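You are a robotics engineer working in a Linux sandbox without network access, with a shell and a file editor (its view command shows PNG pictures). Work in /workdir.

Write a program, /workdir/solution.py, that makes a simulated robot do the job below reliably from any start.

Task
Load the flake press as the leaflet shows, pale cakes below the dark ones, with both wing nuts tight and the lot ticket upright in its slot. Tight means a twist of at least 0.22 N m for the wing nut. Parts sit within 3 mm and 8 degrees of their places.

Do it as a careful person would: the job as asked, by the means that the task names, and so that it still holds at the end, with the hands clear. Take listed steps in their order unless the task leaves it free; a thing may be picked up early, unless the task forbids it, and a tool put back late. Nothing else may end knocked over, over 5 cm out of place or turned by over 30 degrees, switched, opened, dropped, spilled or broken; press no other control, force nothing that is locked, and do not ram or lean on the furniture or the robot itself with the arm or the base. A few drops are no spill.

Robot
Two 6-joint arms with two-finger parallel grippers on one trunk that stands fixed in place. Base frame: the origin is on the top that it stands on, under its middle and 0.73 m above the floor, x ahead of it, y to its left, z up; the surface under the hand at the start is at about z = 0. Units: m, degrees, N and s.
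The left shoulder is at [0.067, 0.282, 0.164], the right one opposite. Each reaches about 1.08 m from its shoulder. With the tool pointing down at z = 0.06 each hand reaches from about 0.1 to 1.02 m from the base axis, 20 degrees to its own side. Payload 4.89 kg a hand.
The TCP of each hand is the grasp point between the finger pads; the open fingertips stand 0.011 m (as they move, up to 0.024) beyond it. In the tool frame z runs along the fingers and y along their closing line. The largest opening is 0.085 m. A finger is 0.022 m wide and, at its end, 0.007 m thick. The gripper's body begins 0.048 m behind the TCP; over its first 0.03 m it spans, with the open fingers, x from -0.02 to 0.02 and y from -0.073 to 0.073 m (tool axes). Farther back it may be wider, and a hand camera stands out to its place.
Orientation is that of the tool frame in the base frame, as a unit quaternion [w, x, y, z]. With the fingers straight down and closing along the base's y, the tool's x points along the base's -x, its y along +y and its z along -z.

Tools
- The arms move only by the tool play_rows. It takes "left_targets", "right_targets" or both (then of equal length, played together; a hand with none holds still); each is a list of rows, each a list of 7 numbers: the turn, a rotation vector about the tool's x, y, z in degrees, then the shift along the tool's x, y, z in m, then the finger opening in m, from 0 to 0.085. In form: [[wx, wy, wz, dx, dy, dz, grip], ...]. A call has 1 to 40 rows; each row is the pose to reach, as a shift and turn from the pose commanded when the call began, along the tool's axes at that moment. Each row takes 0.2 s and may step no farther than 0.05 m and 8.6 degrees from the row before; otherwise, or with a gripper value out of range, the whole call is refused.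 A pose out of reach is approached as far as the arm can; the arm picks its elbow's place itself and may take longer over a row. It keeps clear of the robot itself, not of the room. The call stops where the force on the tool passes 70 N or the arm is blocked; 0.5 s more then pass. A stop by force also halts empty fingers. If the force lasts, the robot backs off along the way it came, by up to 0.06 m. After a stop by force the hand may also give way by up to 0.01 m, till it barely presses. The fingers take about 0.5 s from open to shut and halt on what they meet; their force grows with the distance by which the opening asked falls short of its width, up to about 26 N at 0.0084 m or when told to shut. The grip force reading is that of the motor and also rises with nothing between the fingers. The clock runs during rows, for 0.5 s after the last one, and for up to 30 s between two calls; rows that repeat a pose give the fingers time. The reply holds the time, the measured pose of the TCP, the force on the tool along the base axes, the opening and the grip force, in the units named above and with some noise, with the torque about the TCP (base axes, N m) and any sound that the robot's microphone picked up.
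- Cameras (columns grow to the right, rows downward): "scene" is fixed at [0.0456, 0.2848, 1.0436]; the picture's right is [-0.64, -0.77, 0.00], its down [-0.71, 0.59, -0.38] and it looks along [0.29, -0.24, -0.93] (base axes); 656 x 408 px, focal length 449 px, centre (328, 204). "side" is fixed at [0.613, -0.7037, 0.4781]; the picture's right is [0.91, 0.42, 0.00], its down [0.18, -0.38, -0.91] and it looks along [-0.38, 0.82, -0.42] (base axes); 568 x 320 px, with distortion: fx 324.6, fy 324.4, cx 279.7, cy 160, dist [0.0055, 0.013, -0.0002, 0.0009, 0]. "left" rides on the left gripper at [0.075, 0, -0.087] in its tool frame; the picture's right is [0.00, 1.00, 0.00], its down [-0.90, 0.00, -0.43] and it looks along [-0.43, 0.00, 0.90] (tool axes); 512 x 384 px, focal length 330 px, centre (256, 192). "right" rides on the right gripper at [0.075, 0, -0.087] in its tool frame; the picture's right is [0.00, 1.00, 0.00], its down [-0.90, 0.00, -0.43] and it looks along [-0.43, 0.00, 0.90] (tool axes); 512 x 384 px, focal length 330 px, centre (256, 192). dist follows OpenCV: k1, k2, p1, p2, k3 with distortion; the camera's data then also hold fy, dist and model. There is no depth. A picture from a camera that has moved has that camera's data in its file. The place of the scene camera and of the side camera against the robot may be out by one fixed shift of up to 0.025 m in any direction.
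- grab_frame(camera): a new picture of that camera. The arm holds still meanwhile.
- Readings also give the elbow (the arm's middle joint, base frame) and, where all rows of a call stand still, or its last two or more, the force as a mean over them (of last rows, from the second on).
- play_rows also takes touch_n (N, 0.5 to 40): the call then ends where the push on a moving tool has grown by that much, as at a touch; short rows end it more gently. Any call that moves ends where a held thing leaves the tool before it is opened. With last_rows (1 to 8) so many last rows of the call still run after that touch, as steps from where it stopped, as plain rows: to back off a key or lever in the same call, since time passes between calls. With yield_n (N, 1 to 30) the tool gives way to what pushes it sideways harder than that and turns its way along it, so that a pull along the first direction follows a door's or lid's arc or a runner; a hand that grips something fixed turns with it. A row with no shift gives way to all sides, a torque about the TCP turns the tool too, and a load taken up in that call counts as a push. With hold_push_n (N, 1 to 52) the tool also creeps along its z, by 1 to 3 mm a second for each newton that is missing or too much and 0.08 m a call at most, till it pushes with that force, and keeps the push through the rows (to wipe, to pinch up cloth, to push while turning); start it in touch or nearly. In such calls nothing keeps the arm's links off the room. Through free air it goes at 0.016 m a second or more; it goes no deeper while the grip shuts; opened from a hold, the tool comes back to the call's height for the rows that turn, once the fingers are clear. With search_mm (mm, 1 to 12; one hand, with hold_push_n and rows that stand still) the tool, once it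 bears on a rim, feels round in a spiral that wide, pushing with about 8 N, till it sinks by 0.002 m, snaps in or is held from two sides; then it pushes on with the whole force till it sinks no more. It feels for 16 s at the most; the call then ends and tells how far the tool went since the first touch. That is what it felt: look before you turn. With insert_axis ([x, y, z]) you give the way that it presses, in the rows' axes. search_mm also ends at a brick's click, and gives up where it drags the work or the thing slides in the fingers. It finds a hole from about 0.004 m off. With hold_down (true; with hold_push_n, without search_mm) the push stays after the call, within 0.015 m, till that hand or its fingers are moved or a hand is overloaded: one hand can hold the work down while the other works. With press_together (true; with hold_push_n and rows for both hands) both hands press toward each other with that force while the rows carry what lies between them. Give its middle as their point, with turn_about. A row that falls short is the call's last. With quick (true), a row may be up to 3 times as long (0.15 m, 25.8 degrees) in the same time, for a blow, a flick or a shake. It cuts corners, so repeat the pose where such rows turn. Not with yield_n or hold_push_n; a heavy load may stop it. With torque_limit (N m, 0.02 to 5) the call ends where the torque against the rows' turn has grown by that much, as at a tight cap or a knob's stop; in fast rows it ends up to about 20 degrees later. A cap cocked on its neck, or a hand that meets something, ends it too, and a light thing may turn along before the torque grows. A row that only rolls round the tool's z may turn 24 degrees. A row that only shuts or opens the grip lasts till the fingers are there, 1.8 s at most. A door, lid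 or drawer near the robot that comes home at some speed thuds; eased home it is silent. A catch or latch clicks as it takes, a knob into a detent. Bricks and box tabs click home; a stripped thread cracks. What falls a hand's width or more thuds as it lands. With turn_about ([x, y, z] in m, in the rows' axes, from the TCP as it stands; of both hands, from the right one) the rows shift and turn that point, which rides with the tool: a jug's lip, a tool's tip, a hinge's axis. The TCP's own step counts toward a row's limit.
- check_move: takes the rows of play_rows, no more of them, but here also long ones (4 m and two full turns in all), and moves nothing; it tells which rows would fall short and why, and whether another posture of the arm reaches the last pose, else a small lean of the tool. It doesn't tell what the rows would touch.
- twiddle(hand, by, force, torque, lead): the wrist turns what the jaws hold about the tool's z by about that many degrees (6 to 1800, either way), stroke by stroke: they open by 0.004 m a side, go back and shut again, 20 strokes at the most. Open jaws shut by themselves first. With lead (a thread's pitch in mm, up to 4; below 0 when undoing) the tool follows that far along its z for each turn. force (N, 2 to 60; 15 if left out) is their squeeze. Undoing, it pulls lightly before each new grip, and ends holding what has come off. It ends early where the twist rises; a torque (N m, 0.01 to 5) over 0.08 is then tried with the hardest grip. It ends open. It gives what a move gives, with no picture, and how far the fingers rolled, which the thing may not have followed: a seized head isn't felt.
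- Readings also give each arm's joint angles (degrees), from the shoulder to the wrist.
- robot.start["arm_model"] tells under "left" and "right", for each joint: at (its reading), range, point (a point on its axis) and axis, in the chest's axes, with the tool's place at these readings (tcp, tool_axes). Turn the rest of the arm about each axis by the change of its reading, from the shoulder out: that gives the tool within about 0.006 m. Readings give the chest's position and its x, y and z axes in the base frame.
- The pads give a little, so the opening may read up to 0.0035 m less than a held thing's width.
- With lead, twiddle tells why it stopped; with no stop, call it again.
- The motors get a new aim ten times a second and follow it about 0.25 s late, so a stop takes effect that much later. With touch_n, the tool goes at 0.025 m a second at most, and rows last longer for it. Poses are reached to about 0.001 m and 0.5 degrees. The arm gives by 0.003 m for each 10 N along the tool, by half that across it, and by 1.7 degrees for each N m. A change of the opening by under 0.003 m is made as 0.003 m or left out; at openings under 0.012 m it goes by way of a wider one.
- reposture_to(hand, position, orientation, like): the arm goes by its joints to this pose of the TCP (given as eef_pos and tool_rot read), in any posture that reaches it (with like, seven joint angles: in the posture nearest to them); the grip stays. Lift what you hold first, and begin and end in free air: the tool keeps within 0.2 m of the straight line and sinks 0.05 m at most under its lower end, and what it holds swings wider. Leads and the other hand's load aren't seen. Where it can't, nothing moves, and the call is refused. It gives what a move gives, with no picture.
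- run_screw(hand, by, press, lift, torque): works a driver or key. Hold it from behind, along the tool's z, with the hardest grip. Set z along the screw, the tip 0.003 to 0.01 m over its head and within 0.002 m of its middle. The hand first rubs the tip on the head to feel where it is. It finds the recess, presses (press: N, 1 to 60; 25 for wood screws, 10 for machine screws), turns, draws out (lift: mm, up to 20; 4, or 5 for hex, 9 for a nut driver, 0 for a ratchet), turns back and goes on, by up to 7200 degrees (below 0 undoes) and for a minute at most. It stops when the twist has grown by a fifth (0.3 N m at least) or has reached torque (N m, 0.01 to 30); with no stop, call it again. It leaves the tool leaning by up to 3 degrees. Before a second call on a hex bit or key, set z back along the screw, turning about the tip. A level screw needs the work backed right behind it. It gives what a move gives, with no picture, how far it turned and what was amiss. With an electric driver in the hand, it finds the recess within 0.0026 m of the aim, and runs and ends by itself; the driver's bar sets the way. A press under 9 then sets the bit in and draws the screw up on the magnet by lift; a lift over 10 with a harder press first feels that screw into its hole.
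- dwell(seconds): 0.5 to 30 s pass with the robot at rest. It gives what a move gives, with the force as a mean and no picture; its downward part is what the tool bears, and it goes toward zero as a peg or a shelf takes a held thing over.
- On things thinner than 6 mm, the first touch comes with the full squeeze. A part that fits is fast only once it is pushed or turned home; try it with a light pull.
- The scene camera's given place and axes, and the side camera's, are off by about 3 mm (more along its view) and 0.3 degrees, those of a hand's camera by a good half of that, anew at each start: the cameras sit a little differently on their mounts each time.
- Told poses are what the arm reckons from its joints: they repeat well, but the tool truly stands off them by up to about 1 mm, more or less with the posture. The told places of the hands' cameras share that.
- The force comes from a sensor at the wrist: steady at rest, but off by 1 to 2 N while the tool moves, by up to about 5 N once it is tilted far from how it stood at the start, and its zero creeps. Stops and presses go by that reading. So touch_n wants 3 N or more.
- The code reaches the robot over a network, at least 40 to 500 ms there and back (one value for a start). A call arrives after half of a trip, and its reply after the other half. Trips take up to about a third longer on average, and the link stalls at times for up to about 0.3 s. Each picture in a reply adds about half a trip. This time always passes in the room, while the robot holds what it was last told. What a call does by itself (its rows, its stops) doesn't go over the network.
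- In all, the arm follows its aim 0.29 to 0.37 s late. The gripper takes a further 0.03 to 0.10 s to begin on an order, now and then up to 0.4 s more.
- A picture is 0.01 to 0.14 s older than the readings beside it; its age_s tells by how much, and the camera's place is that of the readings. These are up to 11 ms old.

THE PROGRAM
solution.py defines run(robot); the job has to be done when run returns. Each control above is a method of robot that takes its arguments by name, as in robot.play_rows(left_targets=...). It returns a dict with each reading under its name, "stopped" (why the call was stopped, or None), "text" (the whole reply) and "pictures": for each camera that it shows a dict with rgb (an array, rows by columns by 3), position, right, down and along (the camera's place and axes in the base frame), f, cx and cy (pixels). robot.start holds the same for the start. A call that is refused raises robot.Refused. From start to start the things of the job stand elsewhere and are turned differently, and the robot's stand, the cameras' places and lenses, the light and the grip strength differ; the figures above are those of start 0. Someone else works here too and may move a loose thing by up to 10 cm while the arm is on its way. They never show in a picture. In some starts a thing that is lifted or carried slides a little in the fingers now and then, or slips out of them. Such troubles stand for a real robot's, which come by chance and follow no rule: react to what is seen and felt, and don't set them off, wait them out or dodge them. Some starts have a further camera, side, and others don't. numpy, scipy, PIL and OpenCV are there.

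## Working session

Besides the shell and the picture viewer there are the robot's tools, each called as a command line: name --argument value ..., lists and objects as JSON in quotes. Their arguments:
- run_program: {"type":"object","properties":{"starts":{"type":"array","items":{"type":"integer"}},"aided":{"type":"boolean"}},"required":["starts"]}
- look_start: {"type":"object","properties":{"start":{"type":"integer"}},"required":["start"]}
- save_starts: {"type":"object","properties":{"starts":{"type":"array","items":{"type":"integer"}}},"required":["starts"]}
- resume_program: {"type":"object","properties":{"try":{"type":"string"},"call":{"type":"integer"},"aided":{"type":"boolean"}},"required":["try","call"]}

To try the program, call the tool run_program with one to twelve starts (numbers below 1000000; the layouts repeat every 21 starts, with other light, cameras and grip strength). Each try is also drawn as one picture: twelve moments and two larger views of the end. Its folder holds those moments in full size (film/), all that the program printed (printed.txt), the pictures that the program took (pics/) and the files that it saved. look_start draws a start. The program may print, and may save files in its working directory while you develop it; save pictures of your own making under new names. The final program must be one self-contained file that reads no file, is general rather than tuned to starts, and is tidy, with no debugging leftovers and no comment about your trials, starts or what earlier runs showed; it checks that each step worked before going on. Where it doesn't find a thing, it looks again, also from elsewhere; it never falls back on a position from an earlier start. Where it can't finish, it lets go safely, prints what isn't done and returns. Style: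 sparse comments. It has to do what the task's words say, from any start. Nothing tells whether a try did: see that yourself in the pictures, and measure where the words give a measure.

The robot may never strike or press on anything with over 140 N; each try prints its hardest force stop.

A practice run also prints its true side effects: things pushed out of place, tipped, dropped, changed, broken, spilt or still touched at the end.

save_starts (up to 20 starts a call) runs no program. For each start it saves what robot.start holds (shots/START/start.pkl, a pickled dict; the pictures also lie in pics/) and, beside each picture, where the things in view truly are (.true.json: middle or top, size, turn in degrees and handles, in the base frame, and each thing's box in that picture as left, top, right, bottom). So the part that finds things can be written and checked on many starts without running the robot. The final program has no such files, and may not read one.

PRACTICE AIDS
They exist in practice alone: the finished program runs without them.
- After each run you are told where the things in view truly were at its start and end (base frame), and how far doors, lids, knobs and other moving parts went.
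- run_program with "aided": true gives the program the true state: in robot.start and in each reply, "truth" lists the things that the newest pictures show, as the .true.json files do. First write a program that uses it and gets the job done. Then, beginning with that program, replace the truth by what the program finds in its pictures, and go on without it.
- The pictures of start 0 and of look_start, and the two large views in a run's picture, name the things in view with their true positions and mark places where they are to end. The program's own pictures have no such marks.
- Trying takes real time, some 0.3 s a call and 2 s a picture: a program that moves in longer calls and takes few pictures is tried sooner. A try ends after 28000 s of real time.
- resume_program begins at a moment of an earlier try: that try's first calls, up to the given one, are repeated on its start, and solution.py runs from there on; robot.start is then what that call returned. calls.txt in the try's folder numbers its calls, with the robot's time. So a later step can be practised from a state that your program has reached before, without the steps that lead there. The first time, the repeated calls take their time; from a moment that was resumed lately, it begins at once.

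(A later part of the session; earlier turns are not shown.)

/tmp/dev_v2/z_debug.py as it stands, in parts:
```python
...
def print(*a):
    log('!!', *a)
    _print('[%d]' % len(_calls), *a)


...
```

```bash
cd /workdir && sed -n 1155,1672p solution.py | head -c 29900
```

```text
# ---------------------------------------------------------------- the job

ENDS = {kind: (0,) if kind in ('yoke bar', 'lot ticket') else (-1, 1) for kind in STACK + ('lot ticket',)}
OVERHEAD = turn(Z, 90) @ turn(X, 180) @ inv(CAMERA)
LOOKOUTS = ((0.40, 0.34), (0.40, 0.10), (0.31, 0.16), (0.31, 0.42))
VIEWPOINTS = ((0, 25), (-80, -5), (0, -5), (80, -5), (-45, 55), (45, 55), (0, 55), (-45, 25), (-90, 55), (0, 40), (-45, 40))
NEAR = (6, 6, 0.01, 0.01, 0.01, 8)
PITCH = 0.00125
THREAD, RUN_DOWN = 2230, 1980  # degrees from a stud's top to the nut's seat, and how many of them run free
SNUG, TIGHT = 0.15, 0.36
MOST_SETBACKS, MOST_MOVES = 12, 60  # without progress
UNMEASURABLE = ValueError, IndexError, ArithmeticError, cv2.error  # from a picture that shows too little


class Job:
    def __init__(self, robot):
        self.hands = [Hand(robot, side) for side in ('left', 'right')]
        self.troubles = Setback, robot.Refused, *UNMEASURABLE
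        self.active, self.located_by, self.just_located = self.hands[0], None, False
        self.leaflet = self.press = self.bare = None
        self.boards, self.loose, self.stands, self.doubted, self.failures = [], [], [], [], []
        self.seated = {}
        self.nut_holds = {}
        self.tight = False

    # what is where

    @property
    def assembly(self):
        return [Part(kind, self.press.T @ T) for (kind, _), T in self.seated.items()]

    def besides(self, part=None):
        return [other for other in (self.press, *self.assembly, *self.loose) if other is not part]

    def open_ends(self, kind):
        return [end for end in ENDS[kind] if (kind, end) not in self.seated]

    def obstacles(self, skip=None):
        groups = [(np.zeros((1, 3)), 0)] + [(points, MM) for points in self.stands]
        groups += [(part.skin, 2 * MM) for part in self.loose if part is not skip]
        if self.press:
            groups += [(part.skin, 0.3 * MM) for part in (self.press, *self.assembly)]
        if self.leaflet is not None:
            low, high = (np.linspace(*edge, 60) for edge in self.leaflet[:4].reshape(2, 2, 3))
            groups.append((np.linspace(low, high, 40).reshape(-1, 3), 0.01))
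        return Obstacles(groups, self.boards)

    def travel(self, hand, goal, then=()):
        arrived = hand.go(goal, self.obstacles(), then)
        self.check_hold(hand)
        if not arrived:
            raise Setback('the hand did not get to where it was going')

    def take_over(self, hand):
        if self.active is not hand:
            self.travel(self.active, self.active.home)
        self.active = hand

    def survey(self, wide):
        views = []
        for hand in sorted(self.hands, key=lambda hand: hand is not self.active):
            self.take_over(hand)
            views += [hand.look() for x, y in LOOKOUTS[:4 if wide else 2]
                      if hand.go(shift(x, y * hand.sign, 0.48) @ OVERHEAD, self.obstacles())]
        if self.leaflet is None:
            self.leaflet = find_leaflet(views)
        for view in views:
            view.blind |= cloth(view) | view.cover([self.leaflet] * (self.leaflet is not None), 4)
        if len(self.boards) < 2:
            self.boards = find_boards(views)
        self.spot_press(views)
        self.check_seats(self.locate_press(self.active))
        wanted = {kind: len(self.open_ends(kind)) - sum(bool(h.load) and h.load.kind == kind for h in self.hands) for kind in ENDS}
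        found = find_parts(views, [kind for kind in ENDS if wanted[kind]], [self.press, *self.assembly], self.obstacles().floor,
                           0.3 if wide else 0.45)
        found.sort(key=lambda part: sum(other.kind == part.kind and apart(other.T, part.T) < 0.015 for other in self.doubted))
        self.loose = [part for kind in ENDS for part in [p for p in found if p.kind == kind][:wanted[kind]]]
        self.stands = self.stands or [points for points in map(stand_under, self.loose) if len(points)]
        for view in views:
            hidden = view.cover([solid for part in self.loose for solid in part.solids], 4)
            view.maps['bare'] = np.max([view.tint('mat'), view.tint('wood'), hidden], axis=0)
        self.bare = (chart(views, 'bare', 0.005) > 0.1) & within(shift(0.33, 0), (0.2, 0.56))

    def spot_press(self, views):
        if self.press and match(self.press, views, self.assembly) > 0.4:
            return
        T = find_press(views)
        if T is None:
            raise Setback('the press is not in sight')
        if self.press and T[:3, 0] @ self.press.T[:3, 0] < 0:
            T = T @ turn(Z, 180)
        self.press, self.located_by = fit(Part('press', T), views, FLAT, (6, 4, 3, 2)), None

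    def locate_press(self, hand):
        """Measure the press from three sides with this hand's camera, which also tells how that camera sits."""
        self.located_by = None
        above = (*self.press.T[:2, 3], 0.23 if hand.load else 0.19)
        views = [hand.look() for yaw in (-100, 0, 100) if hand.go(pointing(above, yaw - 30 * hand.sign), self.obstacles())]
        others = self.besides(self.press)
        sides = [fit(self.press.at(self.press.T @ turn(Z, yaw)), views, FLAT, (12, 8, 6, 4, 3), others) for yaw in (0, 180)]
        press = sides[0] if self.seated else max(sides, key=lambda side: slot_darkness(side, views, others))
        press = fit(press, views, FLAT, (4, 3, 3, 2, 2, 1.5), others, calibrate=None if hand.calibrated else hand)
        if len(views) < 2 or press.score < 0.4:
            raise Setback('the press is not where it was seen')
        self.press, self.located_by, self.just_located, hand.calibrated = press, hand, True, True
        return views

    def shows_seated(self, views, kind, end):
        part = Part(kind, self.press.T @ seat(kind, end))
        others = [other for other in self.besides() if apart(other.T, part.T) > MM]
        seen = fit(part, views, (3, 3, 1, 3, 3, 5) if len(views) == 1 else (4, 4, 4, 8, 8, 8), (8, 5, 3, 2, 2), others)
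        return seen.score > 0.25 and apart(seen.T, part.T) < 0.003 and angle(seen.T[:3, 2], Z) < 8

    def check_seats(self, views):
        """A part that left the fingers over the press may have fallen into place."""
        kind = self.next_step()
        if kind in ENDS and kind != 'wing nut':
            for end in self.open_ends(kind):
                if self.shows_seated(views, kind, end):
                    self.seated[kind, end] = seat(kind, end)

    def press_in_place(self, view):
        others = self.besides(self.press)
        seen = fit(self.press, [view], (0.7, 0.7, 0.01, 0.01, 0.01, 0.4), (3, 2), others)
        trusted, self.just_located = self.just_located, False
        return trusted or edge_share(seen, view, others, least=50) > 0.25

    def inspect(self, hand, part):
        """Measure a loose part from close by."""
        self.doubted.append(part)
        views, others, obstacles = [], self.besides(part), self.obstacles()
        for yaw, pitch in VIEWPOINTS:
            R = pointing((0, 0, 0), yaw * hand.sign, pitch)
            T = pose(part.T[:3, 3] - carry(R @ CAMERA, (0, -0.012, 0.26 if part.kind == 'yoke bar' else 0.2))) @ R
            eye = (T @ CAMERA)[:3, 3]
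            if len(views) < 3 and all(angle(eye - part.T[:3, 3], v.T[:3, 3] - part.T[:3, 3]) > 25 for v in views):
                if all(hand.room(T, obstacles, gap) > 0.005 for gap in (0, 0.04, OPEN)) and hand.go(T, obstacles):
                    views.append(hand.look())
        if len(views) < 2:
            raise Setback(f'the {part.kind} cannot be seen from close by')
        seen = scrutinise(part, views, others, obstacles.floor)
        if not seen:
            raise Setback(f'the {part.kind} is not where it was seen')
        self.doubted.pop()
        part.T, part.measured = (print_on_top(seen, views, others) if part.kind == 'lot ticket' else seen).T, True

    # taking a part

    def failures_at(self, part):
        return [T for place, T in self.failures if apart(place, part.T) < 0.006]

    def grasp_for(self, hand, part, kind):
        """A grasp that leads to the part's seat, if its turn has come, or else to a better place on the bench."""
        obstacles, failed = self.obstacles(part), self.failures_at(part)
        if len(failed) % 3 == 2:
            return None  # it is time to shift it some other way
        ground = Ground(self.bare, obstacles)
        options = grasps(hand, part, ground, failed)
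        ends = self.open_ends(kind) if part.kind == kind else []
        direct = best_grasp(part, options, lambda load, grasp, bound: fitting(
            hand, load, grasp.width, self.press.T, ends, obstacles, bound))
        if direct or not options:
            return direct
        spots = ground.spots(hand, part)
        return best_grasp(part, options, lambda load, grasp, bound: next(stagings(
            hand, load, grasp.width, grasp.T[2, :3], spots, ground, bound), None))

    def choose(self, kind):
        """The hand and the part to go for: one of this kind, or else one that lies in its way."""
        wanted = [part for part in self.loose if part.foot > 0.015 and touches(part, self.press)]
        wanted = wanted or sorted((part for part in self.loose if part.kind == kind), key=lambda part: -norm(part.T[:2, 3]))
        if not wanted:
            raise Setback(f'no {kind} is in sight')
        gaps = {part: wanted[0].distance(part.skin) for part in self.loose if part not in wanted}
        for part in wanted + [part for part in sorted(gaps, key=gaps.get) if gaps[part] < 0.035]:
            for hand in self.hands_for(part):
                if not part.measured or self.grasp_for(hand, part, kind):
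                    return hand, part
        return None, wanted[0]

    def hands_for(self, part):
        return sorted(self.hands, key=lambda hand: -hand.sign * part.T[1, 3])

    def drag(self, part):
        self.failures.append((part.T, np.eye(4)))
        ground = Ground(self.bare, self.obstacles(part))
        ways = ((hand, *way) for hand in self.hands_for(part) for way in drags(hand, part, ground))
        hand, start, end = next(ways, (None,) * 3)
        if not hand or part.slotted:
            raise Setback(f'no hand can take the {part.kind}')
        self.take_over(hand)
        hand.set_grip(0)
        self.travel(hand, shift(z=0.03) @ start, [start, end])
        if hand.move(shift(z=-0.006) @ start, 0.003, touch_n=3):
            raise Setback(f'the {part.kind} has been moved')
        hand.move(shift(z=-0.002) @ hand.aim)
        hand.move(end @ inv(start) @ hand.aim, 0.005, touch_n=12)
        part.T, part.measured = end @ inv(start) @ part.T, False
        hand.move(shift(z=0.04) @ hand.aim)

    def level(self, hand, part, grasp):
        """A nut that lies on one wing twists out of the fingers, so the fingertips first press its other wing down."""
        self.failures.append((part.T, np.eye(4)))
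        hand.set_grip(0.029)
        self.travel(hand, grasp.T @ shift(z=-0.03), [grasp.T])
        hand.move(grasp.T @ shift(z=-0.006), 0.002, touch_n=3)
        hand.move(grasp.T @ shift(z=-0.045))

    def fetch(self, kind):
        hand, part = self.choose(kind)
        if not hand:
            return self.drag(part)
        self.take_over(hand)
        if self.located_by is not hand:
            self.locate_press(hand)
        self.inspect(hand, part)
        grasp = self.grasp_for(hand, part, kind)
        if not grasp:
            return
        if part.kind == 'wing nut' and abs(part.T[2, 2]) < 0.2 < abs(part.T[2, 0]) and not self.failures_at(part):
            return self.level(hand, part, grasp)
        self.failures.append((part.T, grasp.T))
        hand.set_grip(grasp.opening)
        self.travel(hand, grasp.T @ shift(z=-0.045), [grasp.T])
        view, others = hand.look(), self.besides(part)
        seen = fit(part, [view], NEAR, (12, 8, 5, 3, 2, 2), others)
        if in_sight(part, part.shape.skin, view, others).mean() > 0.05 and (seen.score < 0.3 or apart(seen.T, part.T) > 0.003):
            raise Setback(f'the {part.kind} has been moved')
        hand.move(grasp.T, 0.004, touch_n=5)
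        if apart(hand.T, grasp.T) > 0.0025:
            raise Setback(f'the fingers met something on their way to the {part.kind}')
        if part.kind == 'wing nut' and not part.upright:  # its wing tips are barely off the ground
            hand.move(grasp.T @ shift(z=0.009), MM, touch_n=3)
            hand.move(hand.T @ shift(z=fingertip(grasp.opening) - fingertip(grasp.width)))
        hand.close_on(grasp.width)
        if not -0.0035 < hand.gap - grasp.width < 0.003 or hand.gap < 0.002:
            raise Setback(f'the fingers missed the {part.kind}')
        held = inv(grasp.T) @ part.T
        held[[0, 2], 3] = (inv(hand.T) @ part.T)[[0, 2], 3]
        hand.load, hand.width, hand.taken_at = Part(part.kind, held, True), hand.gap, part.T
        self.loose.remove(part)
        lifted = pose(0.03 * (part.T[:3, 2] if part.slotted else Z)) @ hand.aim
        hand.move(lifted if hand.posture(lifted)[0] >= 0 else hand.aim @ shift(z=-0.035))
        self.check_hold(hand)
        self.failures.pop()

    def check_hold(self, hand):
        if hand.lost_load:
            raise Setback(f'the {hand.load.kind} has slipped out of the fingers')

    def measure_hold(self, hand, view):
        """See whether the part has slid along the fingers or turned between them; True if it hasn't."""
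        thought = hand.load.at(hand.T @ hand.load.T)
        if thought.kind == 'lot ticket' and hand.width < 0.01:
            return True  # it shows only its edge
        pads = hand.T @ shift(z=fingertip(hand.width) - 0.005)
        across = 0.001 if thought.kind in ON_STUD else 1  # one picture doesn't tell a small part's distance

        def moved(slide, tilt):
            return thought.at(pads @ shift(z=slide * MM) @ turn(Y, tilt) @ inv(pads) @ thought.T)

        def sought(guess):
            return fit(guess, [view], (8 * across, 0.3, 8, 0.3, 12, 0.3), (30, 20, 12, 8, 5), frame=pads)

        def rated(guesses):
            guesses = [fit(guess, [view], (across, 0.7, 1, 0.3, 2, 0.3), (3, 3, 2), frame=pads) for guess in guesses]
            return guesses, np.array([edge_share(guess, view) + guess.score for guess in guesses])

        guesses, merits = rated([moved(slide, tilt) for slide in (0, 2.5, 5, 8) for tilt in (0, -5, 5, -10, 10)] + [sought(thought)])
        if merits.max() < 0.75:
            guesses, merits = rated(guesses + [sought(moved(slide, tilt)) for slide in (0, 10, 20) for tilt in range(-90, 91, 15)])
        held = inv(hand.T) @ guesses[0 if merits[0] > merits.max() - 0.08 else merits.argmax()].T
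        held[1, 3] = hand.load.T[1, 3]
        before, after = view.project(thought.skin), view.project(thought.at(hand.T @ held).skin)
        strayed = np.percentile(norm(after - before, axis=1)[view.sees(before, True)], 90)
        if strayed >= 5:
            hand.load.T = held
        elif thought.kind == 'yoke bar':
            hand.load.T[0, 3] = held[0, 3]
        return strayed < 5

    # putting it in

    def deliver(self, hand, kind):
        self.check_hold(hand)
        if self.located_by is not hand:
            self.locate_press(hand)
        load, obstacles = hand.load, self.obstacles()
        plan = load.kind == kind and fitting(hand, load, hand.width, self.press.T, self.open_ends(kind), obstacles)
        if not plan:
            return self.set_down(hand)
        T = plan.goal @ inv(load.T)
        self.travel(hand, shift(z=hover_height(plan.goal, kind)) @ T, [T])
        view = hand.look()
        if not self.press_in_place(view):
            self.located_by = None
        if self.measure_hold(hand, view) and self.located_by:
            self.insert(hand, plan)

    def place_for(self, hand):
        """Where to set the load down: so that it stands, or else so that the next grasp can stand it up."""
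        load, ground = hand.load, Ground(self.bare, self.obstacles())
        was_up = (hand.taken_at @ inv(load.T))[2, :3]
        spots = ground.spots(hand, load.at(hand.T @ load.T))
        tried = []
        for plan in itertools.islice(stagings(hand, load, hand.width, was_up, spots, ground), 30):
            follow_up = plan if plan.cost < AS_IT_LAY else self.grasp_for(hand, Part(load.kind, plan.goal), load.kind)
            if follow_up and follow_up.cost < AS_IT_LAY:
                return plan
            tried.append(plan)
        return tried[0] if tried else Plan(0, hand.taken_at, None)

    def set_down(self, hand):
        load, plan = hand.load, self.place_for(hand)
        T = plan.goal @ inv(load.T)
        self.travel(hand, shift(z=0.03) @ T, [T])
        if not self.measure_hold(hand, hand.look()):
            return
        self.lower(hand, T, 5)
        if hand.T[2, 3] > T[2, 3] + 0.008 and not load.balked:
            load.balked = True  # if it touches early once more, it hangs lower than was thought
            raise Setback(f'something lies where the {load.kind} was to be set down')
        part = right_way_up(Part(load.kind, plan.goal))
        hand.release(0.012)
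        self.loose.append(part)
        hand.move(hand.aim @ shift(z=-0.045))

    def lower(self, hand, T, push, beyond=0.003):
        """Bring the load down to its first touch, the last bit slowly; how far above this tool pose it stopped."""
        if hand.move(shift(z=0.003) @ T, 0.004, touch_n=push):
            hand.move(shift(z=-beyond) @ T, MM, touch_n=3)
        self.check_hold(hand)
        return hand.T[2, 3] - T[2, 3]

    def insert(self, hand, plan):
        kind = hand.load.kind
        goal = shift(z=RUN_DOWN / 360 * PITCH * (kind == 'wing nut')) @ plan.goal
        T = goal @ inv(hand.load.T)
        rim = (STUD_TOP if kind in STACK[4:] else SLOT_TOP if kind == 'lot ticket' else GUIDE_TOP) * MM - Part(kind, goal).foot
        home = np.clip(rim - 0.003, 0.0015, 0.012)  # a part that has slid in the fingers lands early
        beyond = 0.003 * (kind not in LOWEST_TIPS)
        hand.move(shift(z=hand.aim[2, 3] - T[2, 3]) @ T)
        above = self.lower(hand, T, 5 if kind in ('wing nut', 'lot ticket') else 8, beyond)
        for _ in range(1 if kind == 'wing nut' else 2):
            if above < min(home, 0.003):
                break
            if above > rim - 0.003 or kind in STACK[4:] and above > home:  # a stud's thread ends in a step
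                hand.play([hand.aim] * 2, hold_push_n=8, search_mm=4)
            T[:2, 3] = hand.T[:2, 3]
            above = self.lower(hand, T, 12, beyond)
        if above >= home and kind != 'wing nut':
            raise Setback(f'the {kind} does not go home')
        if kind == 'wing nut':
            self.run_down(hand, plan.end)
        hand.release(0.008)
        if kind == 'lot ticket':
            self.tap_home(hand)
        stance = right_way_up(Part(kind, inv(self.press.T) @ plan.goal)).T
        stance[:3, 3] = seat(kind, plan.end)[:3, 3]
        hand.move(shift(z=0.185 - hand.aim[2, 3]) @ hand.aim, 0.02)
        if kind != 'wing nut':
            views = self.locate_press(hand) if kind == 'lot ticket' else [hand.look()]
            if not self.shows_seated(views, kind, plan.end):
                raise Setback(f'the {kind} does not show in its place')
        self.seated[kind, plan.end] = stance

    def tap_home(self, hand):
        """The ticket falls the last bit and can wedge askew in its slot; the shut fingertips free it."""
        along, inward, _ = self.press.T[:3, :3].T
        hand.move(shift(z=0.02) @ hand.aim)
        hand.set_grip(0)
        tips = carry(hand.aim, hand_corners(0)[:2])[..., 2].min()
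        low = pose((TICKET_TOP * MM - tips) * Z - 0.003 * inward) @ hand.aim
        for slant in (0, 1, -1):
            hand.move(pose(0.012 * (Z + slant * along)) @ low)
            hand.move(low, 0.002, touch_n=3)
            if hand.T[2, 3] < low[2, 3] + MM:
                break

    # the wing nuts

    def run_down(self, hand, end):
        """Start the nut on its thread and turn it down to just above its spring."""
        home = self.press.T @ seat('wing nut', end)
        axis = shift(*(inv(hand.T) @ home)[:2, 3])
        start = hand.roll_left
        for _ in range(2):
            angles = np.arange(8, max(9, min(153, hand.roll_left - 8)), 8)
            hand.play([hand.aim @ axis @ turn(Z, a) @ inv(axis) for a in angles], hold_push_n=5, torque_limit=0.3)
        self.check_hold(hand)
        on_thread, done = hand.aim, start - hand.roll_left
        hand.move(shift(z=0.007) @ on_thread, MM, touch_n=4)
        if hand.T[2, 3] > on_thread[2, 3] + 0.003:
            raise Setback('the wing nut did not take the thread')
        hand.move(on_thread)
        hand.release(0.032)
        height = (THREAD - done) / 360 * PITCH + 0.017
        hand.move(pointing(home[:3, 3] + height * Z, heading(hand.aim[:3, 1]) - 90))
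        while done < RUN_DOWN - 5:
            hand.take_new_hold(180)
            stroke = min(180, RUN_DOWN - done, hand.roll_left)
            done += stroke
            if not hand.roll(stroke, stroke / 360 * PITCH, torque_limit=0.2):
                break
        hand.set_grip(0.05)
        self.nut_holds[end] = inv(self.press.T) @ hand.aim

    def tighten(self, hand, end, target, most):
        """Turn a nut on until it takes this twist: whether it did, and how far the hand turned for it."""
        T = self.press.T @ self.nut_holds[end] @ turn(Z, -15)
        if hand.posture(T)[1] < -20 or hand.posture(T)[0] < 0:
            T = T @ turn(Z, -180)
        hand.set_grip(0.05)
        self.travel(hand, shift(z=0.04) @ T, [T])
        if not self.press_in_place(hand.look()):
            self.located_by = None
            raise Setback('the press has moved')
        hand.move(T, 0.004, touch_n=5)
        if apart(hand.T, T) > 0.003:
            raise Setback('the fingers met something on their way to the wing nut')
        hand.set_grip(0.05)
        zero = hand.torque[2]
        hand.set_grip(0)
        if hand.gap < 0.014:
            raise Setback('the fingers missed the wing nut')
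        peak = travel = 0
        while peak < target and travel < most:
            if hand.roll_left < 12:
                hand.take_new_hold(190)
            step = 4 if travel < 32 or peak > SNUG else 10
            hand.roll(step, step / 360 * PITCH, pace=5)
            peak, travel = max(peak, hand.torque[2] - zero), travel + step
        hand.set_grip(0.05)
        self.nut_holds[end] = inv(self.press.T) @ hand.aim
        hand.move(shift(z=0.04) @ hand.aim)
        return peak >= target, travel

    def tighten_both(self):
        """Snug one nut, then take turns until one is found still tight after the other was tightened."""
        hand = self.active
        if self.located_by is not hand:
            self.locate_press(hand)
        first, last = self.nut_holds
        self.tighten(hand, last, SNUG, 200)
        other_tight = False
        for end in (first, last) * 3:
            tight, travel = self.tighten(hand, end, TIGHT, 500)
            if tight and other_tight and travel <= 40:
                self.tight, self.located_by = True, None
                return
            other_tight = tight
        raise Setback('a wing nut does not come tight')

    # the whole

    def next_step(self):
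        kind = next((kind for kind in ENDS if self.open_ends(kind)), None)
        return 'tightening' if kind in ('lot ticket', None) and not self.tight else kind

    def advance(self, step):
        holder = next((hand for hand in self.hands if hand.load), None)
        if holder:
            self.take_over(holder)
            self.deliver(holder, step)
        elif step == 'tightening':
            self.tighten_both()
        else:
            self.fetch(step)

    def get_clear(self):
        hand = self.active
        if hand.lost_load:
            hand.load = None
        if not hand.load and hand.aim[2, 3] < 0.17:
            hand.set_grip(max(hand.grip, hand.gap + 0.008))
            hand.move(hand.aim @ shift(z=-0.04))
        hand.move(shift(z=max(0.01, 0.19 - hand.aim[2, 3])) @ hand.aim, 0.02)

    def attempt(self, action, *arguments):
        try:
            action(*arguments)
        except self.troubles as trouble:
            print(f'Setback: {trouble}.')
            with contextlib.suppress(*self.troubles):
                self.get_clear()
            return False
        return True

    def work(self):
        for hand in self.hands:
            hand.move(hand.home)
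        setbacks, moves, surveyed, best = 0, 0, False, 0
        while (step := self.next_step()) and setbacks < MOST_SETBACKS and moves < MOST_MOVES:
            if surveyed:
                surveyed = self.attempt(self.advance, step)
            else:
                surveyed = self.attempt(self.survey, setbacks > 1)
            setbacks, moves = setbacks + (not surveyed), moves + 1
            if len(self.seated) + self.tight > best:
                setbacks, moves, best = 0, 0, len(self.seated) + self.tight

    def withdraw(self):
        for hand in self.hands:
            for _ in range(3):
                if hand.load:
                    self.attempt(self.set_down, hand)
        self.attempt(self.travel, self.active, self.active.home)

    def undone(self):
        missing = [f'{len(self.open_ends(kind))} x {kind} not in place' for kind in ENDS if self.open_ends(kind)]
        return missing + ['wing nuts not tight'] * (not self.tight)


def run(robot):
    job = Job(robot)
    job.work()
    job.withdraw()
    print('Not done: ' + ', '.join(job.undone()) if job.undone() else 'The press is loaded.')
```

```bash
cd /workdir && ls runs/063_start600003 | head -20; ls runs/063_start600003/pics | wc -l; ls runs/063_start600003/pics | grep -v json | sed -n 1,200p | tr '\n' ' '; echo; cat /tmp/mont2.py; echo; cat /tmp/preseat.py; echo; cat dev/build.sh; ls dev; cat dev/sub.py
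```

```text
calls.txt
film
film.png
pics
printed.txt
solution.py
482
000_left.png 000_right.png 000_scene.png 000_side.png 006_left.png 009_left.png 016_right.png 019_right.png 023_right.png 027_right.png 030_right.png 037_left.png 040_left.png 044_left.png 047_left.png 051_left.png 054_left.png 059_left.png 072_left.png 080_left.png 083_left.png 087_left.png 091_left.png 103_left.png 110_left.png 114_left.png 117_left.png 120_left.png 125_left.png 137_left.png 144_left.png 148_left.png 151_left.png 155_left.png 167_left.png 174_left.png 179_right.png 182_right.png 186_right.png 189_right.png 192_right.png 195_right.png 200_right.png 211_right.png 218_right.png 221_right.png 224_right.png 227_right.png 232_right.png 246_right.png 249_right.png 254_left.png 257_left.png 261_left.png 264_left.png 267_left.png 271_left.png 274_left.png 277_left.png 284_left.png 287_left.png 290_left.png 293_left.png 298_right.png 301_right.png 304_right.png 307_right.png 311_right.png 314_right.png 317_right.png 323_left.png 326_left.png 329_left.png 332_left.png 335_left.png 339_left.png 345_left.png 348_left.png 351_left.png 354_left.png 359_right.png 363_right.png 366_right.png 369_right.png 372_right.png 375_right.png 378_right.png 384_left.png 387_left.png 390_left.png 393_left.png 396_left.png 399_left.png 406_left.png 409_left.png 412_left.png 415_left.png 420_right.png 423_right.png 426_right.png 429_right.png 432_right.png 436_right.png 439_right.png 445_left.png 448_left.png 451_left.png 454_left.png 457_left.png 460_left.png 466_left.png 469_left.png 473_left.png 476_left.png 481_right.png 484_right.png 487_right.png 490_right.png 493_right.png 496_right.png 499_right.png 505_left.png 508_left.png 511_left.png 514_left.png 517_left.png 520_left.png 526_left.png 529_left.png 533_left.png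 536_left.png 541_right.png 544_right.png 547_right.png 550_right.png 553_right.png 556_right.png 559_right.png 565_left.png 568_left.png 571_left.png 574_left.png 577_left.png 580_left.png 583_left.png 586_left.png 590_left.png 594_left.png 607_left.png 610_left.png 613_left.png 616_left.png 621_right.png 624_right.png 627_right.png 630_right.png 633_right.png 637_right.png 640_right.png 645_left.png 648_left.png 651_left.png 655_left.png 658_left.png 661_left.png 665_left.png 675_left.png 678_left.png 683_left.png 686_left.png 690_left.png 693_left.png 698_right.png 701_right.png 704_right.png 707_right.png 710_right.png 713_right.png 716_right.png 722_left.png 725_left.png 728_left.png 731_left.png 738_left.png 741_left.png 744_left.png 750_left.png 753_left.png 756_left.png 759_left.png 765_right.png 768_right.png 771_right.png 774_right.png 777_right.png 780_right.png 783_right.png 788_left.png 792_left.png 795_left.png 
import os,cv2,numpy as np,sys
d='/workdir/runs/%s/pics/'%sys.argv[1]; a,b,n=map(int,sys.argv[2:5]); step=int(sys.argv[5]) if len(sys.argv)>5 else 1
fs=sorted([f for f in os.listdir(d) if f.endswith('.png')],key=lambda f:int(f.split('_')[0]))
fs=[f for f in fs if a<=int(f.split('_')[0])<=b][::step]
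ims=[]
for f in fs[:n]:
    im=cv2.resize(cv2.imread(d+f),(224,168),interpolation=cv2.INTER_AREA); cv2.putText(im,f[:-4],(2,14),0,0.45,(0,255,255),1); ims.append(im)
while len(ims)%7: ims.append(ims[0]*0)
cv2.imwrite('/tmp/m.png',np.vstack([np.hstack(ims[i:i+7]) for i in range(0,len(ims),7)]))


_check = Job.check_seats
def _preseat(self, views):
    if not self.seated:
        for kind in STACK[:4]:
            for end in (-1, 1):
                self.seated[kind, end] = seat(kind, end)
        self.stands = [stand_under(Part('parting plate', shift(0.312, y, 0.023))) for y in (-0.185, -0.27)] + [stand_under(Part('lot ticket', shift(0.315, -0.335, 0.036)))]
        views = self.locate_press(self.active)
    _check(self, views)
Job.check_seats = _preseat
_next = Job.next_step
Job.next_step = lambda self: None if ('yoke bar', 0) in self.seated else _next(self)

#!/bin/bash
cd /workdir/dev
if [ "$1" = final ]; then
  cat a_geom.py b_hand.py c_see.py c_find.py d_plan.py e_job.py | grep -v -E '^\s*log\(|# dev$' > ../solution.py
else
  cat a_geom.py b_hand.py c_see.py c_find.py d_plan.py e_job.py z_debug.py > ../solution.py
fi
python3 -m py_compile ../solution.py && wc -l ../solution.py
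a_geom.py
b_hand.py
base0.py
build.sh
c_find.py
c_see.py
collect.py
crop.py
d_plan.py
ds.py
e_job.py
fitreach.py
kin.py
meas.py
mk.py
mont.py
sub.py
x_common.py
x_nut.py
x_phys.py
x_t.py
z_debug.py
z_faults.py
def sub(f, pairs):
    f = '/workdir/dev/' + f
    s = open(f).read()
    for a, b in pairs:
        assert s.count(a) == 1, (f, a, s.count(a))
        s = s.replace(a, b)
    open(f, 'w').write(s)
def between(f, a, b, new):
    f = '/workdir/dev/' + f
    s = open(f).read()
    i = s.index(a); j = s.index(b, i) if b else len(s)
    open(f, 'w').write(s[:i] + new + s[j:])
```

```bash
cd /workdir && sed -n 1030,1155p solution.py; cut -c1-170 runs/063_start600003/calls.txt | sed -n 225,275p
```

```text
            cost += 4 * max(0, 3 - room / MM)
            if room > 0 and cost < bound:
                best, bound = Plan(cost, goal, end), cost
    return best


def spare_in_press(kind):
    return 0 if kind == 'lot ticket' else 0.008


def hover_height(goal, kind):
    return STUD_TOP * MM + 0.018 - Part(kind, goal).foot


class Ground:
    """The bare stretches of the mat and of the boards."""

    def __init__(self, bare, obstacles):
        bare = bare.astype(np.uint8)
        self.clutter = cv2.morphologyEx(1 - bare, cv2.MORPH_OPEN, np.ones((13, 13), np.uint8))
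        for T in obstacles.boards:
            bare[within(T, BOARD_HALF + 0.004) & ~within(T, BOARD_HALF - 0.004)] = 0
        bare[self.cells(obstacles.points)] = 0
        self.clear = cv2.distanceTransform(bare, cv2.DIST_L2, 5) * CELL
        self.obstacles = obstacles

    @staticmethod
    def cells(points):
        return tuple(((points[:, :2] - CHART[0, 0]) / CELL).round().astype(int).clip(0, np.array(CHART.shape[:2]) - 1).T)

    def brushes(self, T, gap):
        """How many corners of the hand would lie low over something of unknown height, such as a cloth."""
        corners = carry(T, hand_corners(gap)).reshape(-1, 3)
        return np.count_nonzero(self.clutter[self.cells(corners[corners[:, 2] < CLOTH_TOP])])

    def strips(self, places):
        """For a bar that is centred on each of these places: the room beside its middle line at the best yaw, and that yaw."""
        lines = [np.linspace(-0.09, 0.09, 13)[:, None, None] * turn(Z, yaw)[:2, 0] + places for yaw in range(0, 180, 3)]
        clear = np.array([self.clear[self.cells(line.reshape(-1, 2))].reshape(len(line), -1).min(0) for line in lines])
        return clear.max(0), 3 * clear.argmax(0)

    def spots(self, hand, part):
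        """Roomy places near the part, where this hand can reach straight down, each with the yaws to try there."""
        places, is_bar = CHART[::3, ::3].reshape(-1, 2), part.kind == 'yoke bar'
        clear, along = self.strips(places) if is_bar else (self.clear[::3, ::3].ravel(), None)
        worth = np.minimum(clear, 0.06) - 0.1 * norm(places - part.T[:2, 3], axis=1)
        spots = []
        for i in np.argsort(-worth):
            if clear[i] < np.sort(part.shape.size)[1] / 2 + 0.012 or any(norm(places[i] - p[:2]) < 0.04 for p, _ in spots):
                continue
            spot = np.append(places[i], self.obstacles.floor(np.append(places[i], 0)[None]))
            if part.upright and not part.held and norm(places[i] - part.T[:2, 3]) < 0.03:
                continue
            yaws = (along[i] - 180, along[i]) if is_bar else (-90, -45, 0, 45, 90)
            reached = (hand.room(pointing(spot + 0.026 * Z, yaw), self.obstacles, 0.06) > 0.003 for yaw in yaws)
            if any(reached) if is_bar else all(reached):
                spots.append((spot, yaws if is_bar else range(-180, 180, 30)))
                if len(spots) == 8:
                    break
        return spots


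def stagings(hand, load, width, was_up, spots, ground, bound=np.inf):
    """Ways to set a held part down, best first: upright, or so that it tips upright, or else as it lay."""
    tips_back = {'wing nut': 44, 'die spring': 12}.get(load.kind, 0)
    x, y, z = load.T[:3, :3].T
    others = {'wing nut': [], 'lot ticket': [(100, x, 0, 0), (100, -x, 0, 0)]}.get(load.kind, [(0, -z, tips_back, 0)])
    if load.kind == 'yoke bar':  # taken on its edge, it is leant sideways until it falls flat
        others += [(10, up, 0, lean) for up in (y, -y) for lean in (36, -36)]
    ways = []
    for price, up, slack, lean in [(0, z, tips_back, 0), *others, (AS_IT_LAY, was_up, 0, 0)]:
        ideal = wrap(180 - np.degrees(np.arctan2(up[0], up[2])))
        for pitch in {np.clip(ideal, -limit, limit) for limit in (50, 56, 62, 68)}:
            if abs(up[1]) < 0.3 and abs(ideal - pitch) <= slack:
                cost = price + abs(ideal - pitch) + 0.2 * abs(pitch)
                ways += [(cost + rank + 0.01 * abs(yaw) + 30 * brushing, spot, yaw, pitch, lean, brushing)
                         for rank, (spot, yaws) in enumerate(spots) for yaw in yaws for brushing in (False, True)]
    for cost, spot, yaw, pitch, lean, brushing in sorted(ways, key=lambda way: way[0]):
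        if cost >= bound:
            break
        R = pose(R=(pointing((0, 0, 0), yaw) @ turn(X, lean) @ turn(Y, pitch) @ load.T)[:3, :3])
        part = load.at(pose(spot - load.at(R).foot * Z) @ R)
        drop = max(0, spot[2] + 1.2 * MM - carry(part.T @ inv(load.T), hand_corners(width)[:2])[..., 2].min())
        T = shift(z=drop) @ part.T @ inv(load.T)
        if drop >= 0.005 or brushing != any(ground.brushes(A, width) for A in (T, T @ shift(z=-0.045))):
            continue
        if abs(hand.posture(T)[1]) < 160 and ground.clear[ground.cells(part.skin)].min() > 0.008 and all(
                hand.room(A, ground.obstacles, width + 0.012) > 0 for A in (T, T @ shift(z=-0.045), shift(z=0.03) @ T)):
            yield Plan(cost, T @ load.T, None)


def drags(hand, part, ground):
    """Ways to draw a part to more room with the shut fingertips on its top, best first: (from, to)."""
    obstacles, skin = ground.obstacles, part.skin
    top = np.append(part.T[:2, 3], skin[norm(skin[:, :2] - part.T[:2, 3], axis=1) < 0.012, 2].max())

    def worth(step):
        reach = np.mean([hand.posture(pointing(top * (1, 1, 0) + step + 0.026 * Z, yaw))[0] > 0 for yaw in (-90, 0, 90)])
        return min(ground.clear[ground.cells(skin + step)].min(), 0.035) + 0.03 * reach - 0.1 * norm(step)

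    def leeway(step):
        in_board = (skin[:, 2] < obstacles.floor(skin + step) - 2 * MM).mean()
        return np.array([min(part.distance(obstacles.points - step), 0.004), -0.02 * in_board])

    steps = [length * turn(Z, way)[:3, 0] for length in (0.02, 0.04, 0.06, 0.08) for way in range(0, 360, 15)]
    for step in sorted(steps, key=worth, reverse=True):
        if all((leeway(t * step) > leeway(0 * step) - MM).all() for t in np.linspace(0.1, 1, 7)):
            for pitch, yaw in itertools.product((0, 12, -12, 24, -24), range(-90, 271, 30)):
                T = pointing(top, yaw, pitch) @ shift(x=0.009 * np.sign(pitch), z=-fingertip(0))
                if all(hand.room(pose(p) @ T, obstacles, 0) > 0.002 for p in (0 * step, step / 2, step, 0.03 * Z, step + 0.03 * Z)):
                    yield T, pose(step) @ T
                    break


def best_grasp(part, options, finish):
    """Of these grasps, the one that goes best with what is to follow, with the cost of both."""
    best, bound = None, np.inf
    for grasp in options:
        plan = grasp.cost < bound and finish(part.at(inv(grasp.T) @ part.T), grasp, bound - grasp.cost)
        if plan:
            bound = grasp.cost + plan.cost
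            best = grasp._replace(cost=bound)
    return best


# ---------------------------------------------------------------- the job
225 369.2 s grab_frame
226 369.5 s check_move
227 374.1 s play_rows
228 374.3 s grab_frame
229 374.5 s check_move
230 378.2 s play_rows
231 378.4 s grab_frame
232 378.6 s check_move
233 382.5 s play_rows
234 382.6 s grab_frame
235 412.8 s check_move
236 416.0 s play_rows
237 416.1 s grab_frame
238 416.4 s check_move
239 419.8 s play_rows
240 419.9 s grab_frame
241 420.1 s check_move
242 423.4 s play_rows
243 423.5 s grab_frame
244 431.4 s play_rows
245 432.8 s play_rows
246 434.2 s play_rows
247 434.3 s check_move
248 437.1 s play_rows
249 437.3 s grab_frame
250 437.5 s check_move
251 439.9 s play_rows
252 440.1 s grab_frame
253 440.4 s check_move
254 442.2 s play_rows
255 442.4 s grab_frame
256 442.6 s check_move
257 445.0 s play_rows
258 445.1 s grab_frame
259 445.3 s check_move
260 447.3 s play_rows
261 447.5 s check_move
262 449.5 s play_rows
263 449.6 s grab_frame
264 449.9 s check_move
265 452.2 s play_rows
266 452.4 s grab_frame
267 452.6 s check_move
268 454.4 s play_rows
269 454.5 s grab_frame
270 454.7 s check_move
271 457.1 s play_rows
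272 457.2 s grab_frame
273 457.6 s check_move
274 461.4 s play_rows
275 461.6 s grab_frame
```

```bash
cd /workdir && python3 - <<'E'
import cv2,numpy as np
d='runs/063_start600003/pics/'
fs=['211_right','218_right','221_right','224_right','227_right','232_right','246_right','249_right','271_left']
import os
print([f for f in fs if not os.path.exists(d+f+'.png')])
ims=[]
for f in fs:
    im=cv2.imread(d+f+'.png'); cv2.putText(im,f,(4,20),0,0.7,(0,255,255),2); ims.append(im)
cv2.imwrite('/tmp/m.png',np.vstack([np.hstack(ims[i:i+3]) for i in range(0,9,3)]))
E
cut -c1-120 runs/063_start600003/calls.txt | sed -n 180,226p | tr '\n' ';'
```

```text
[]
180 303.6 s check_move;181 309.8 s play_rows;182 309.9 s grab_frame;183 311.5 s play_rows;184 318.1 s play_rows;185 319.7 s play_rows;186 321.1 s play_rows;187 324.1 s play_rows;188 324.2 s grab_frame;189 324.4 s check_move;190 326.7 s play_rows;191 326.8 s grab_frame;192 327.0 s check_move;193 330.4 s play_rows;194 330.6 s grab_frame;195 330.8 s check_move;196 334.2 s play_rows;197 334.3 s grab_frame;198 336.6 s play_rows;199 336.7 s check_move;200 338.1 s play_rows;201 338.2 s grab_frame;202 341.7 s play_rows;203 343.1 s play_rows;204 344.3 s play_rows;205 345.7 s play_rows;206 346.9 s play_rows;207 348.1 s play_rows;208 349.5 s play_rows;209 349.7 s check_move;210 353.1 s play_rows;211 354.5 s play_rows;212 354.7 s check_move;213 358.3 s play_rows;214 358.4 s grab_frame;215 358.7 s check_move;216 361.1 s play_rows;217 361.2 s grab_frame;218 361.4 s check_move;219 364.2 s play_rows;220 364.4 s check_move;221 366.4 s play_rows;222 366.5 s grab_frame;223 366.7 s check_move;224 369.1 s play_rows;225 369.2 s grab_frame;226 369.5 s check_move;
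```

View /tmp/m.png

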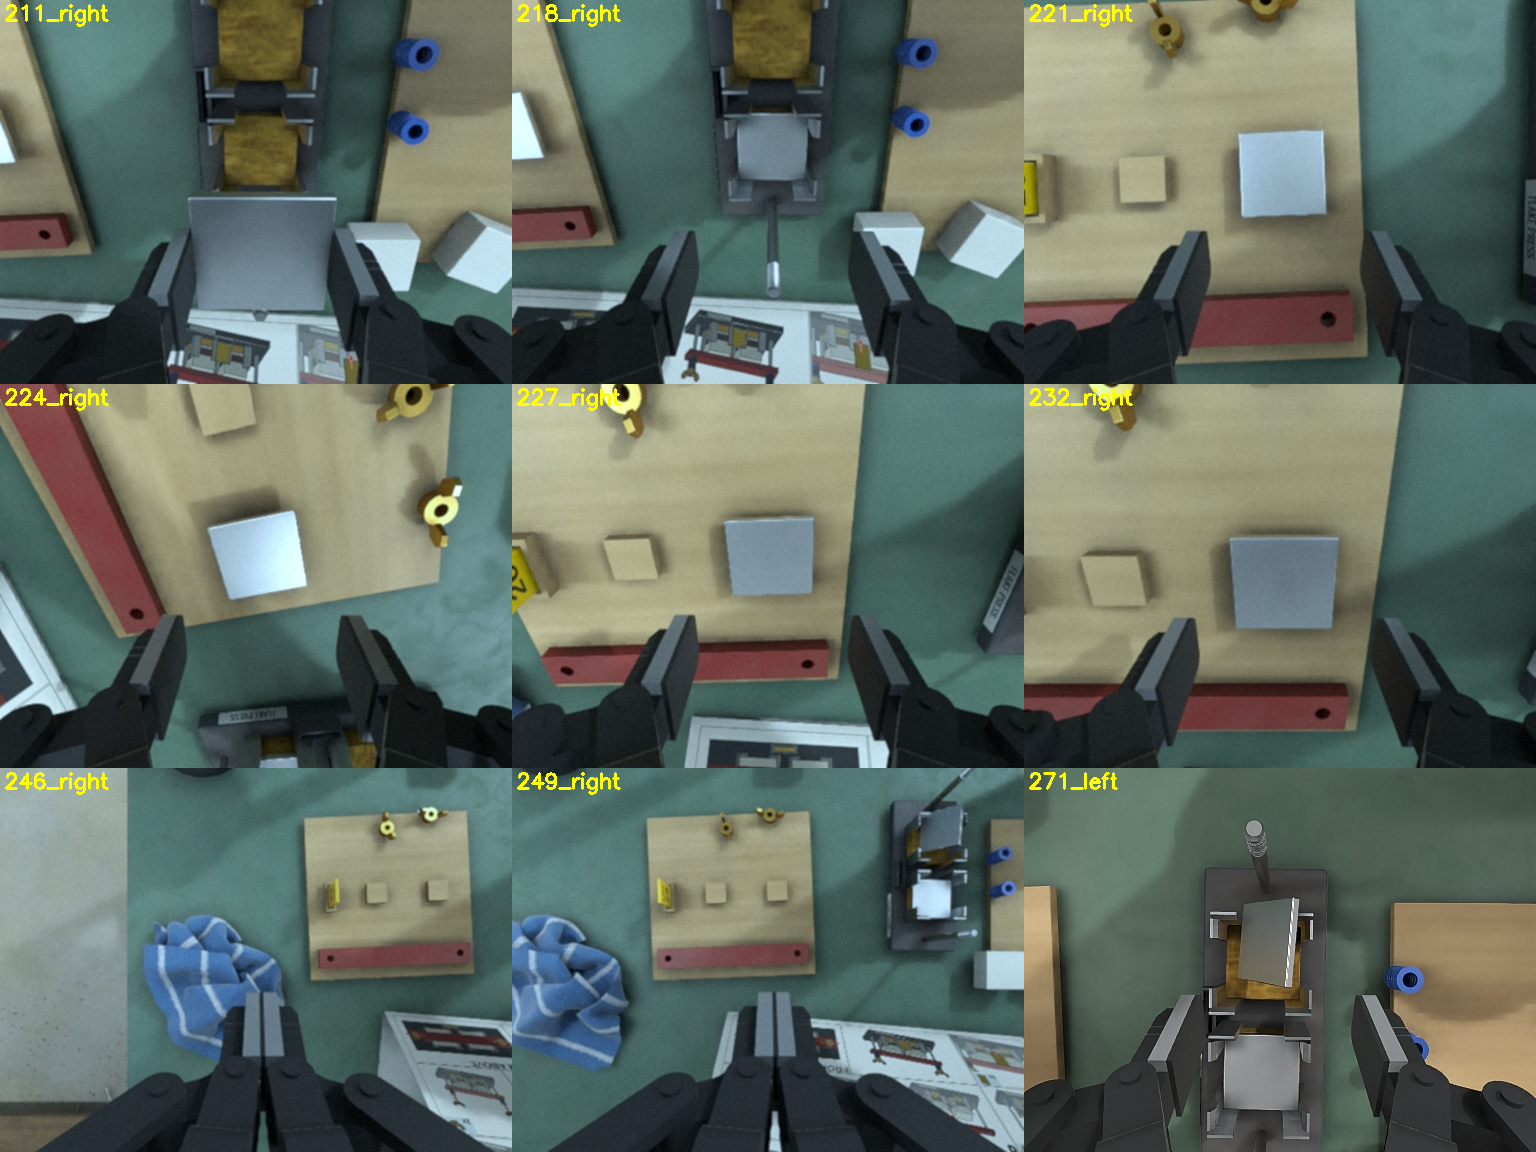

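```bash
cd /workdir && cat dev/z_faults.py; echo -----; cat dev/z_debug.py; echo -----; sed -n 1008,1032p solution.py; ls -ld --time-style=full-iso runs/059_* runs/060_start600009 runs/060_start600020 runs/063_start600000 runs/063_start600008 | cut -c30-; cp -r dev /tmp/dev_v3; grep -n "log(" dev/e_job.py | cut -c1-170
```

```text
_follow, _rng = Hand.follow, []


def _faulty_follow(self, stops):
    import sys
    if not _rng:
        _rng.append(np.random.default_rng(int(1e4 * np.abs(self.robot.start['right_eef_pos']).sum()) + SEED))
    rng = _rng[0]
    if self.load and FAULTS.get(self.load.kind) and sys._getframe(3).f_code.co_name == 'deliver':
        FAULTS[self.load.kind] -= 1
        path = [T for A, B in zip(stops, stops[1:]) for T in self.leg(A, B, ease=True)]
        cut = max(1, int(len(path) * rng.uniform(*WHERE)))
        self.play(path[:cut])
        log('!! INJECTED DROP', self.load.kind, self.T[:3, 3] * 1000)
        self.grip = min(OPEN, self.gap + 0.02)
        self.play([T for B in path[cut:cut + 2][-1:] for T in self.leg(self.aim, B)] or [self.aim] * 2)
        self.set_grip(0)
        _jobs[0].injected = True
        return False
    return _follow(self, stops)


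Hand.follow = _faulty_follow
MOST_SETBACKS, MOST_MOVES = 5 + 2 * max(FAULTS.values()), 30 + 15 * max(FAULTS.values())
-----


import pickle, traceback


def _fmt(a):
    if isinstance(a, np.ndarray) and a.shape == (4, 4):
        return '<%s yaw %.1f tilt %.1f>' % (_fmt(a[:3, 3] * 1000), heading(a[:3, 0]), angle(a[:3, 2], Z))
    if isinstance(a, np.ndarray):
        return str(a.round(1).tolist())
    if isinstance(a, (list, tuple)):
        return '(' + ' '.join(map(_fmt, a)) + ')'
    return '%.4g' % a if isinstance(a, float) else str(a)


_calls = []


def log(*a):
    _print('[%d]' % len(_calls), *map(_fmt, a), flush=True, file=_log)


_print, _log = print, open('log.txt', 'w')


def print(*a):
    log('!!', *a)
    _print('[%d]' % len(_calls), *a)


class _Recorder:
    def __init__(self, robot):
        self._robot, self.Refused, self.start = robot, robot.Refused, robot.start

    def __getattr__(self, name):
        def call(**kw):
            try:
                r = getattr(self._robot, name)(**kw)
            except self.Refused as e:
                _calls.append((name, kw, str(e)))
                raise
            slim = dict(r)
            slim['pictures'] = {k: dict(p, rgb=cv2.imencode('.png', p['rgb'])[1]) for k, p in r.get('pictures', {}).items()}
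            _calls.append((name, kw, slim))
            if r.get('stopped') and 'as much as was asked' not in r['stopped'] or 'out of reach' in r['text'] and name != 'check_move':
                log('  STOP', r.get('stopped') or r['text'][:200])
            for line in r['text'].split('\n'):
                if 'sound' in line or 'heard' in line:
                    log('  SOUND', line)
            return r
        return call


_run = run


def run(robot):
    try:
        _run(_Recorder(robot))
    except Exception:
        print(traceback.format_exc())
    pickle.dump([(n, kw, r if isinstance(r, str) else dict(r, pictures=None)) for n, kw, r in _calls], open('calls.pkl', 'wb'))
    pickle.dump(_looks, open('looks.pkl', 'wb'))


_looks, _jobs = [], []
_look, _init = Hand.look, Job.__init__


def _new_init(self, robot):
    _init(self, robot)
    _jobs.append(self)


def _new_look(self):
    import sys
    view, job = _look(self), _jobs[0]
    f = sys._getframe(1)
    while f.f_code.co_name.startswith('<'):
        f = f.f_back
    part = f.f_locals.get('part')
    _looks.append(dict(call=len(_calls), tag=f.f_code.co_name, side=self.side, T=self.T, gap=self.gap, mount=self.mount.copy(), cast=self.cast,
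                       load=self.load and (self.load.kind, self.load.T.copy()), press=job.press and job.press.T, seated=dict(job.seated),
                       part=(part.kind, part.T) if isinstance(part, Part) else None,
                       stands=job.stands, boards=job.boards, leaflet=job.leaflet, bare=job.bare,
                       loose=[(p.kind, p.T) for p in job.loose], pic=_calls[-1][2]['pictures'][self.side]))
    truth = _calls[-1][2].get('truth')
    if truth and self.load:
        p = (self.T @ self.load.T)[:3, 3]
        t = min((t for t in truth if 'centre' in t), key=lambda t: norm(t['centre'] - p))
        log('  TRUE hold', t['name'], self.T[:3, :3].T @ (t['centre'] - p) * 1000, 'tilt', t.get('tilt'))
    return view


Hand.look, Job.__init__ = _new_look, _new_init
-----


def fitting(hand, load, width, press, ends, obstacles, bound=np.inf):
    """The best way to bring a part, held like this, to its seat."""
    best = None
    kind = load.kind
    if kind == 'wing nut' and width > 0.03:
        return None
    limit = 3 if kind == 'wing nut' else 6 if kind in STACK[:3] else 21
    for end, stance in itertools.product(ends, stances(kind)):
        goal = press @ seat(kind, end) @ stance
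        tips = carry(goal @ inv(load.T), hand_corners(width)[:2])[..., 2].min()
        goal = shift(z=max(0, LOWEST_TIPS.get(kind, 0) * MM - tips)) @ goal
        T = goal @ inv(load.T)
        lean = angle(T[:3, 2], -Z)
        if lean > limit or kind not in ON_STUD and abs(T[:3, 1] @ press[:3, 1]) < 0.9:
            continue
        roll = hand.posture(T)[1]
        cost = lean + (0.05 * abs(roll - 150) if kind == 'wing nut' else 0.02 * abs(roll)) + 0.5 * max(0, abs(roll) - 160)
        if cost < bound:
            room = min(hand.room(shift(z=up) @ T, obstacles, width + spare_in_press(kind))
                       for up in (0, 0.015, 0.03, hover_height(goal, kind)))
            cost += 4 * max(0, 3 - room / MM)
            if room > 0 and cost < bound:
                best, bound = Plan(cost, goal, end), cost
 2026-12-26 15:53:00.996294436 +0000 runs/059_start500013
 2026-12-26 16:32:17.196380553 +0000 runs/060_start600009
 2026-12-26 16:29:58.572375486 +0000 runs/060_start600020
 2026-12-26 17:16:47.904478165 +0000 runs/063_start600000
 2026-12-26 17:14:49.512473838 +0000 runs/063_start600008
85:        log('survey', [(p.kind, p.T, p.score) for p in self.loose])
106:        log('press', hand.side, len(views), press.T, press.score, untwist(hand.mount) * (1000, 1000, 1000, 57, 57, 57))
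116:        log('  seated?', kind, end, (seen.T - part.T)[:3, 3] * 1000, turned(seen.T, part.T), seen.score)
130:        log('  press check', edge_share(seen, view, others, least=50))
148:        log('  inspect', len(views), seen and (seen.T, seen.score))
153:        if part.kind == 'lot ticket': log('  top', part.T[:3, 2])  # dev
199:        log('  drag', hand.side, start, end)
207:        log('  dragged', hand.T, hand.force)
217:        log('  levelled', hand.T, hand.force)
234:        log('  grasp', grasp.cost, grasp.T, grasp.width)
239:        log('  pre-grasp', (seen.T - part.T)[:3, 3] * 1000, turned(seen.T, part.T), seen.score)
247:            log('  ground', (inv(grasp.T) @ hand.T)[:3, 3] * 1000, hand.force)
250:        log('  gripped', hand.gap, hand.reply[hand.side + '_grip_force'], (hand.T - grasp.T)[:3, 3] * 1000)
291:        log('  hold', untwist(held @ inv(hand.load.T))[3:] * 57.3, (held - hand.load.T)[:3, 3] * 1000, (merits[0], merits.max()), strayed)
332:        log('  staging', plan.cost, plan.goal, T)
337:        log('  down', (hand.T - T)[:3, 3] * 1000)
362:        log('  lowered', above * 1000, rim * 1000, hand.force, (hand.T - T)[:2, 3] * 1000)
368:                log('  search', [l for l in hand.reply['text'].split('\n') if 'first touch' in l])
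371:            log('  again', above * 1000, hand.force)
398:            log('  tapped', slant, (hand.T - low)[:3, 3] * 1000, hand.force)
415:        log('  thread', done, on_thread[2, 3], hand.T[2, 3])
428:        log('  run down', done, hand.T, hand.torque)
459:        log('  tighten', end, travel, twists, hand.gap)
489:        log('==', step, holder and holder.load.kind)
512:            if not isinstance(trouble, Setback): log('!! ERROR', traceback.format_exc())  # dev
```

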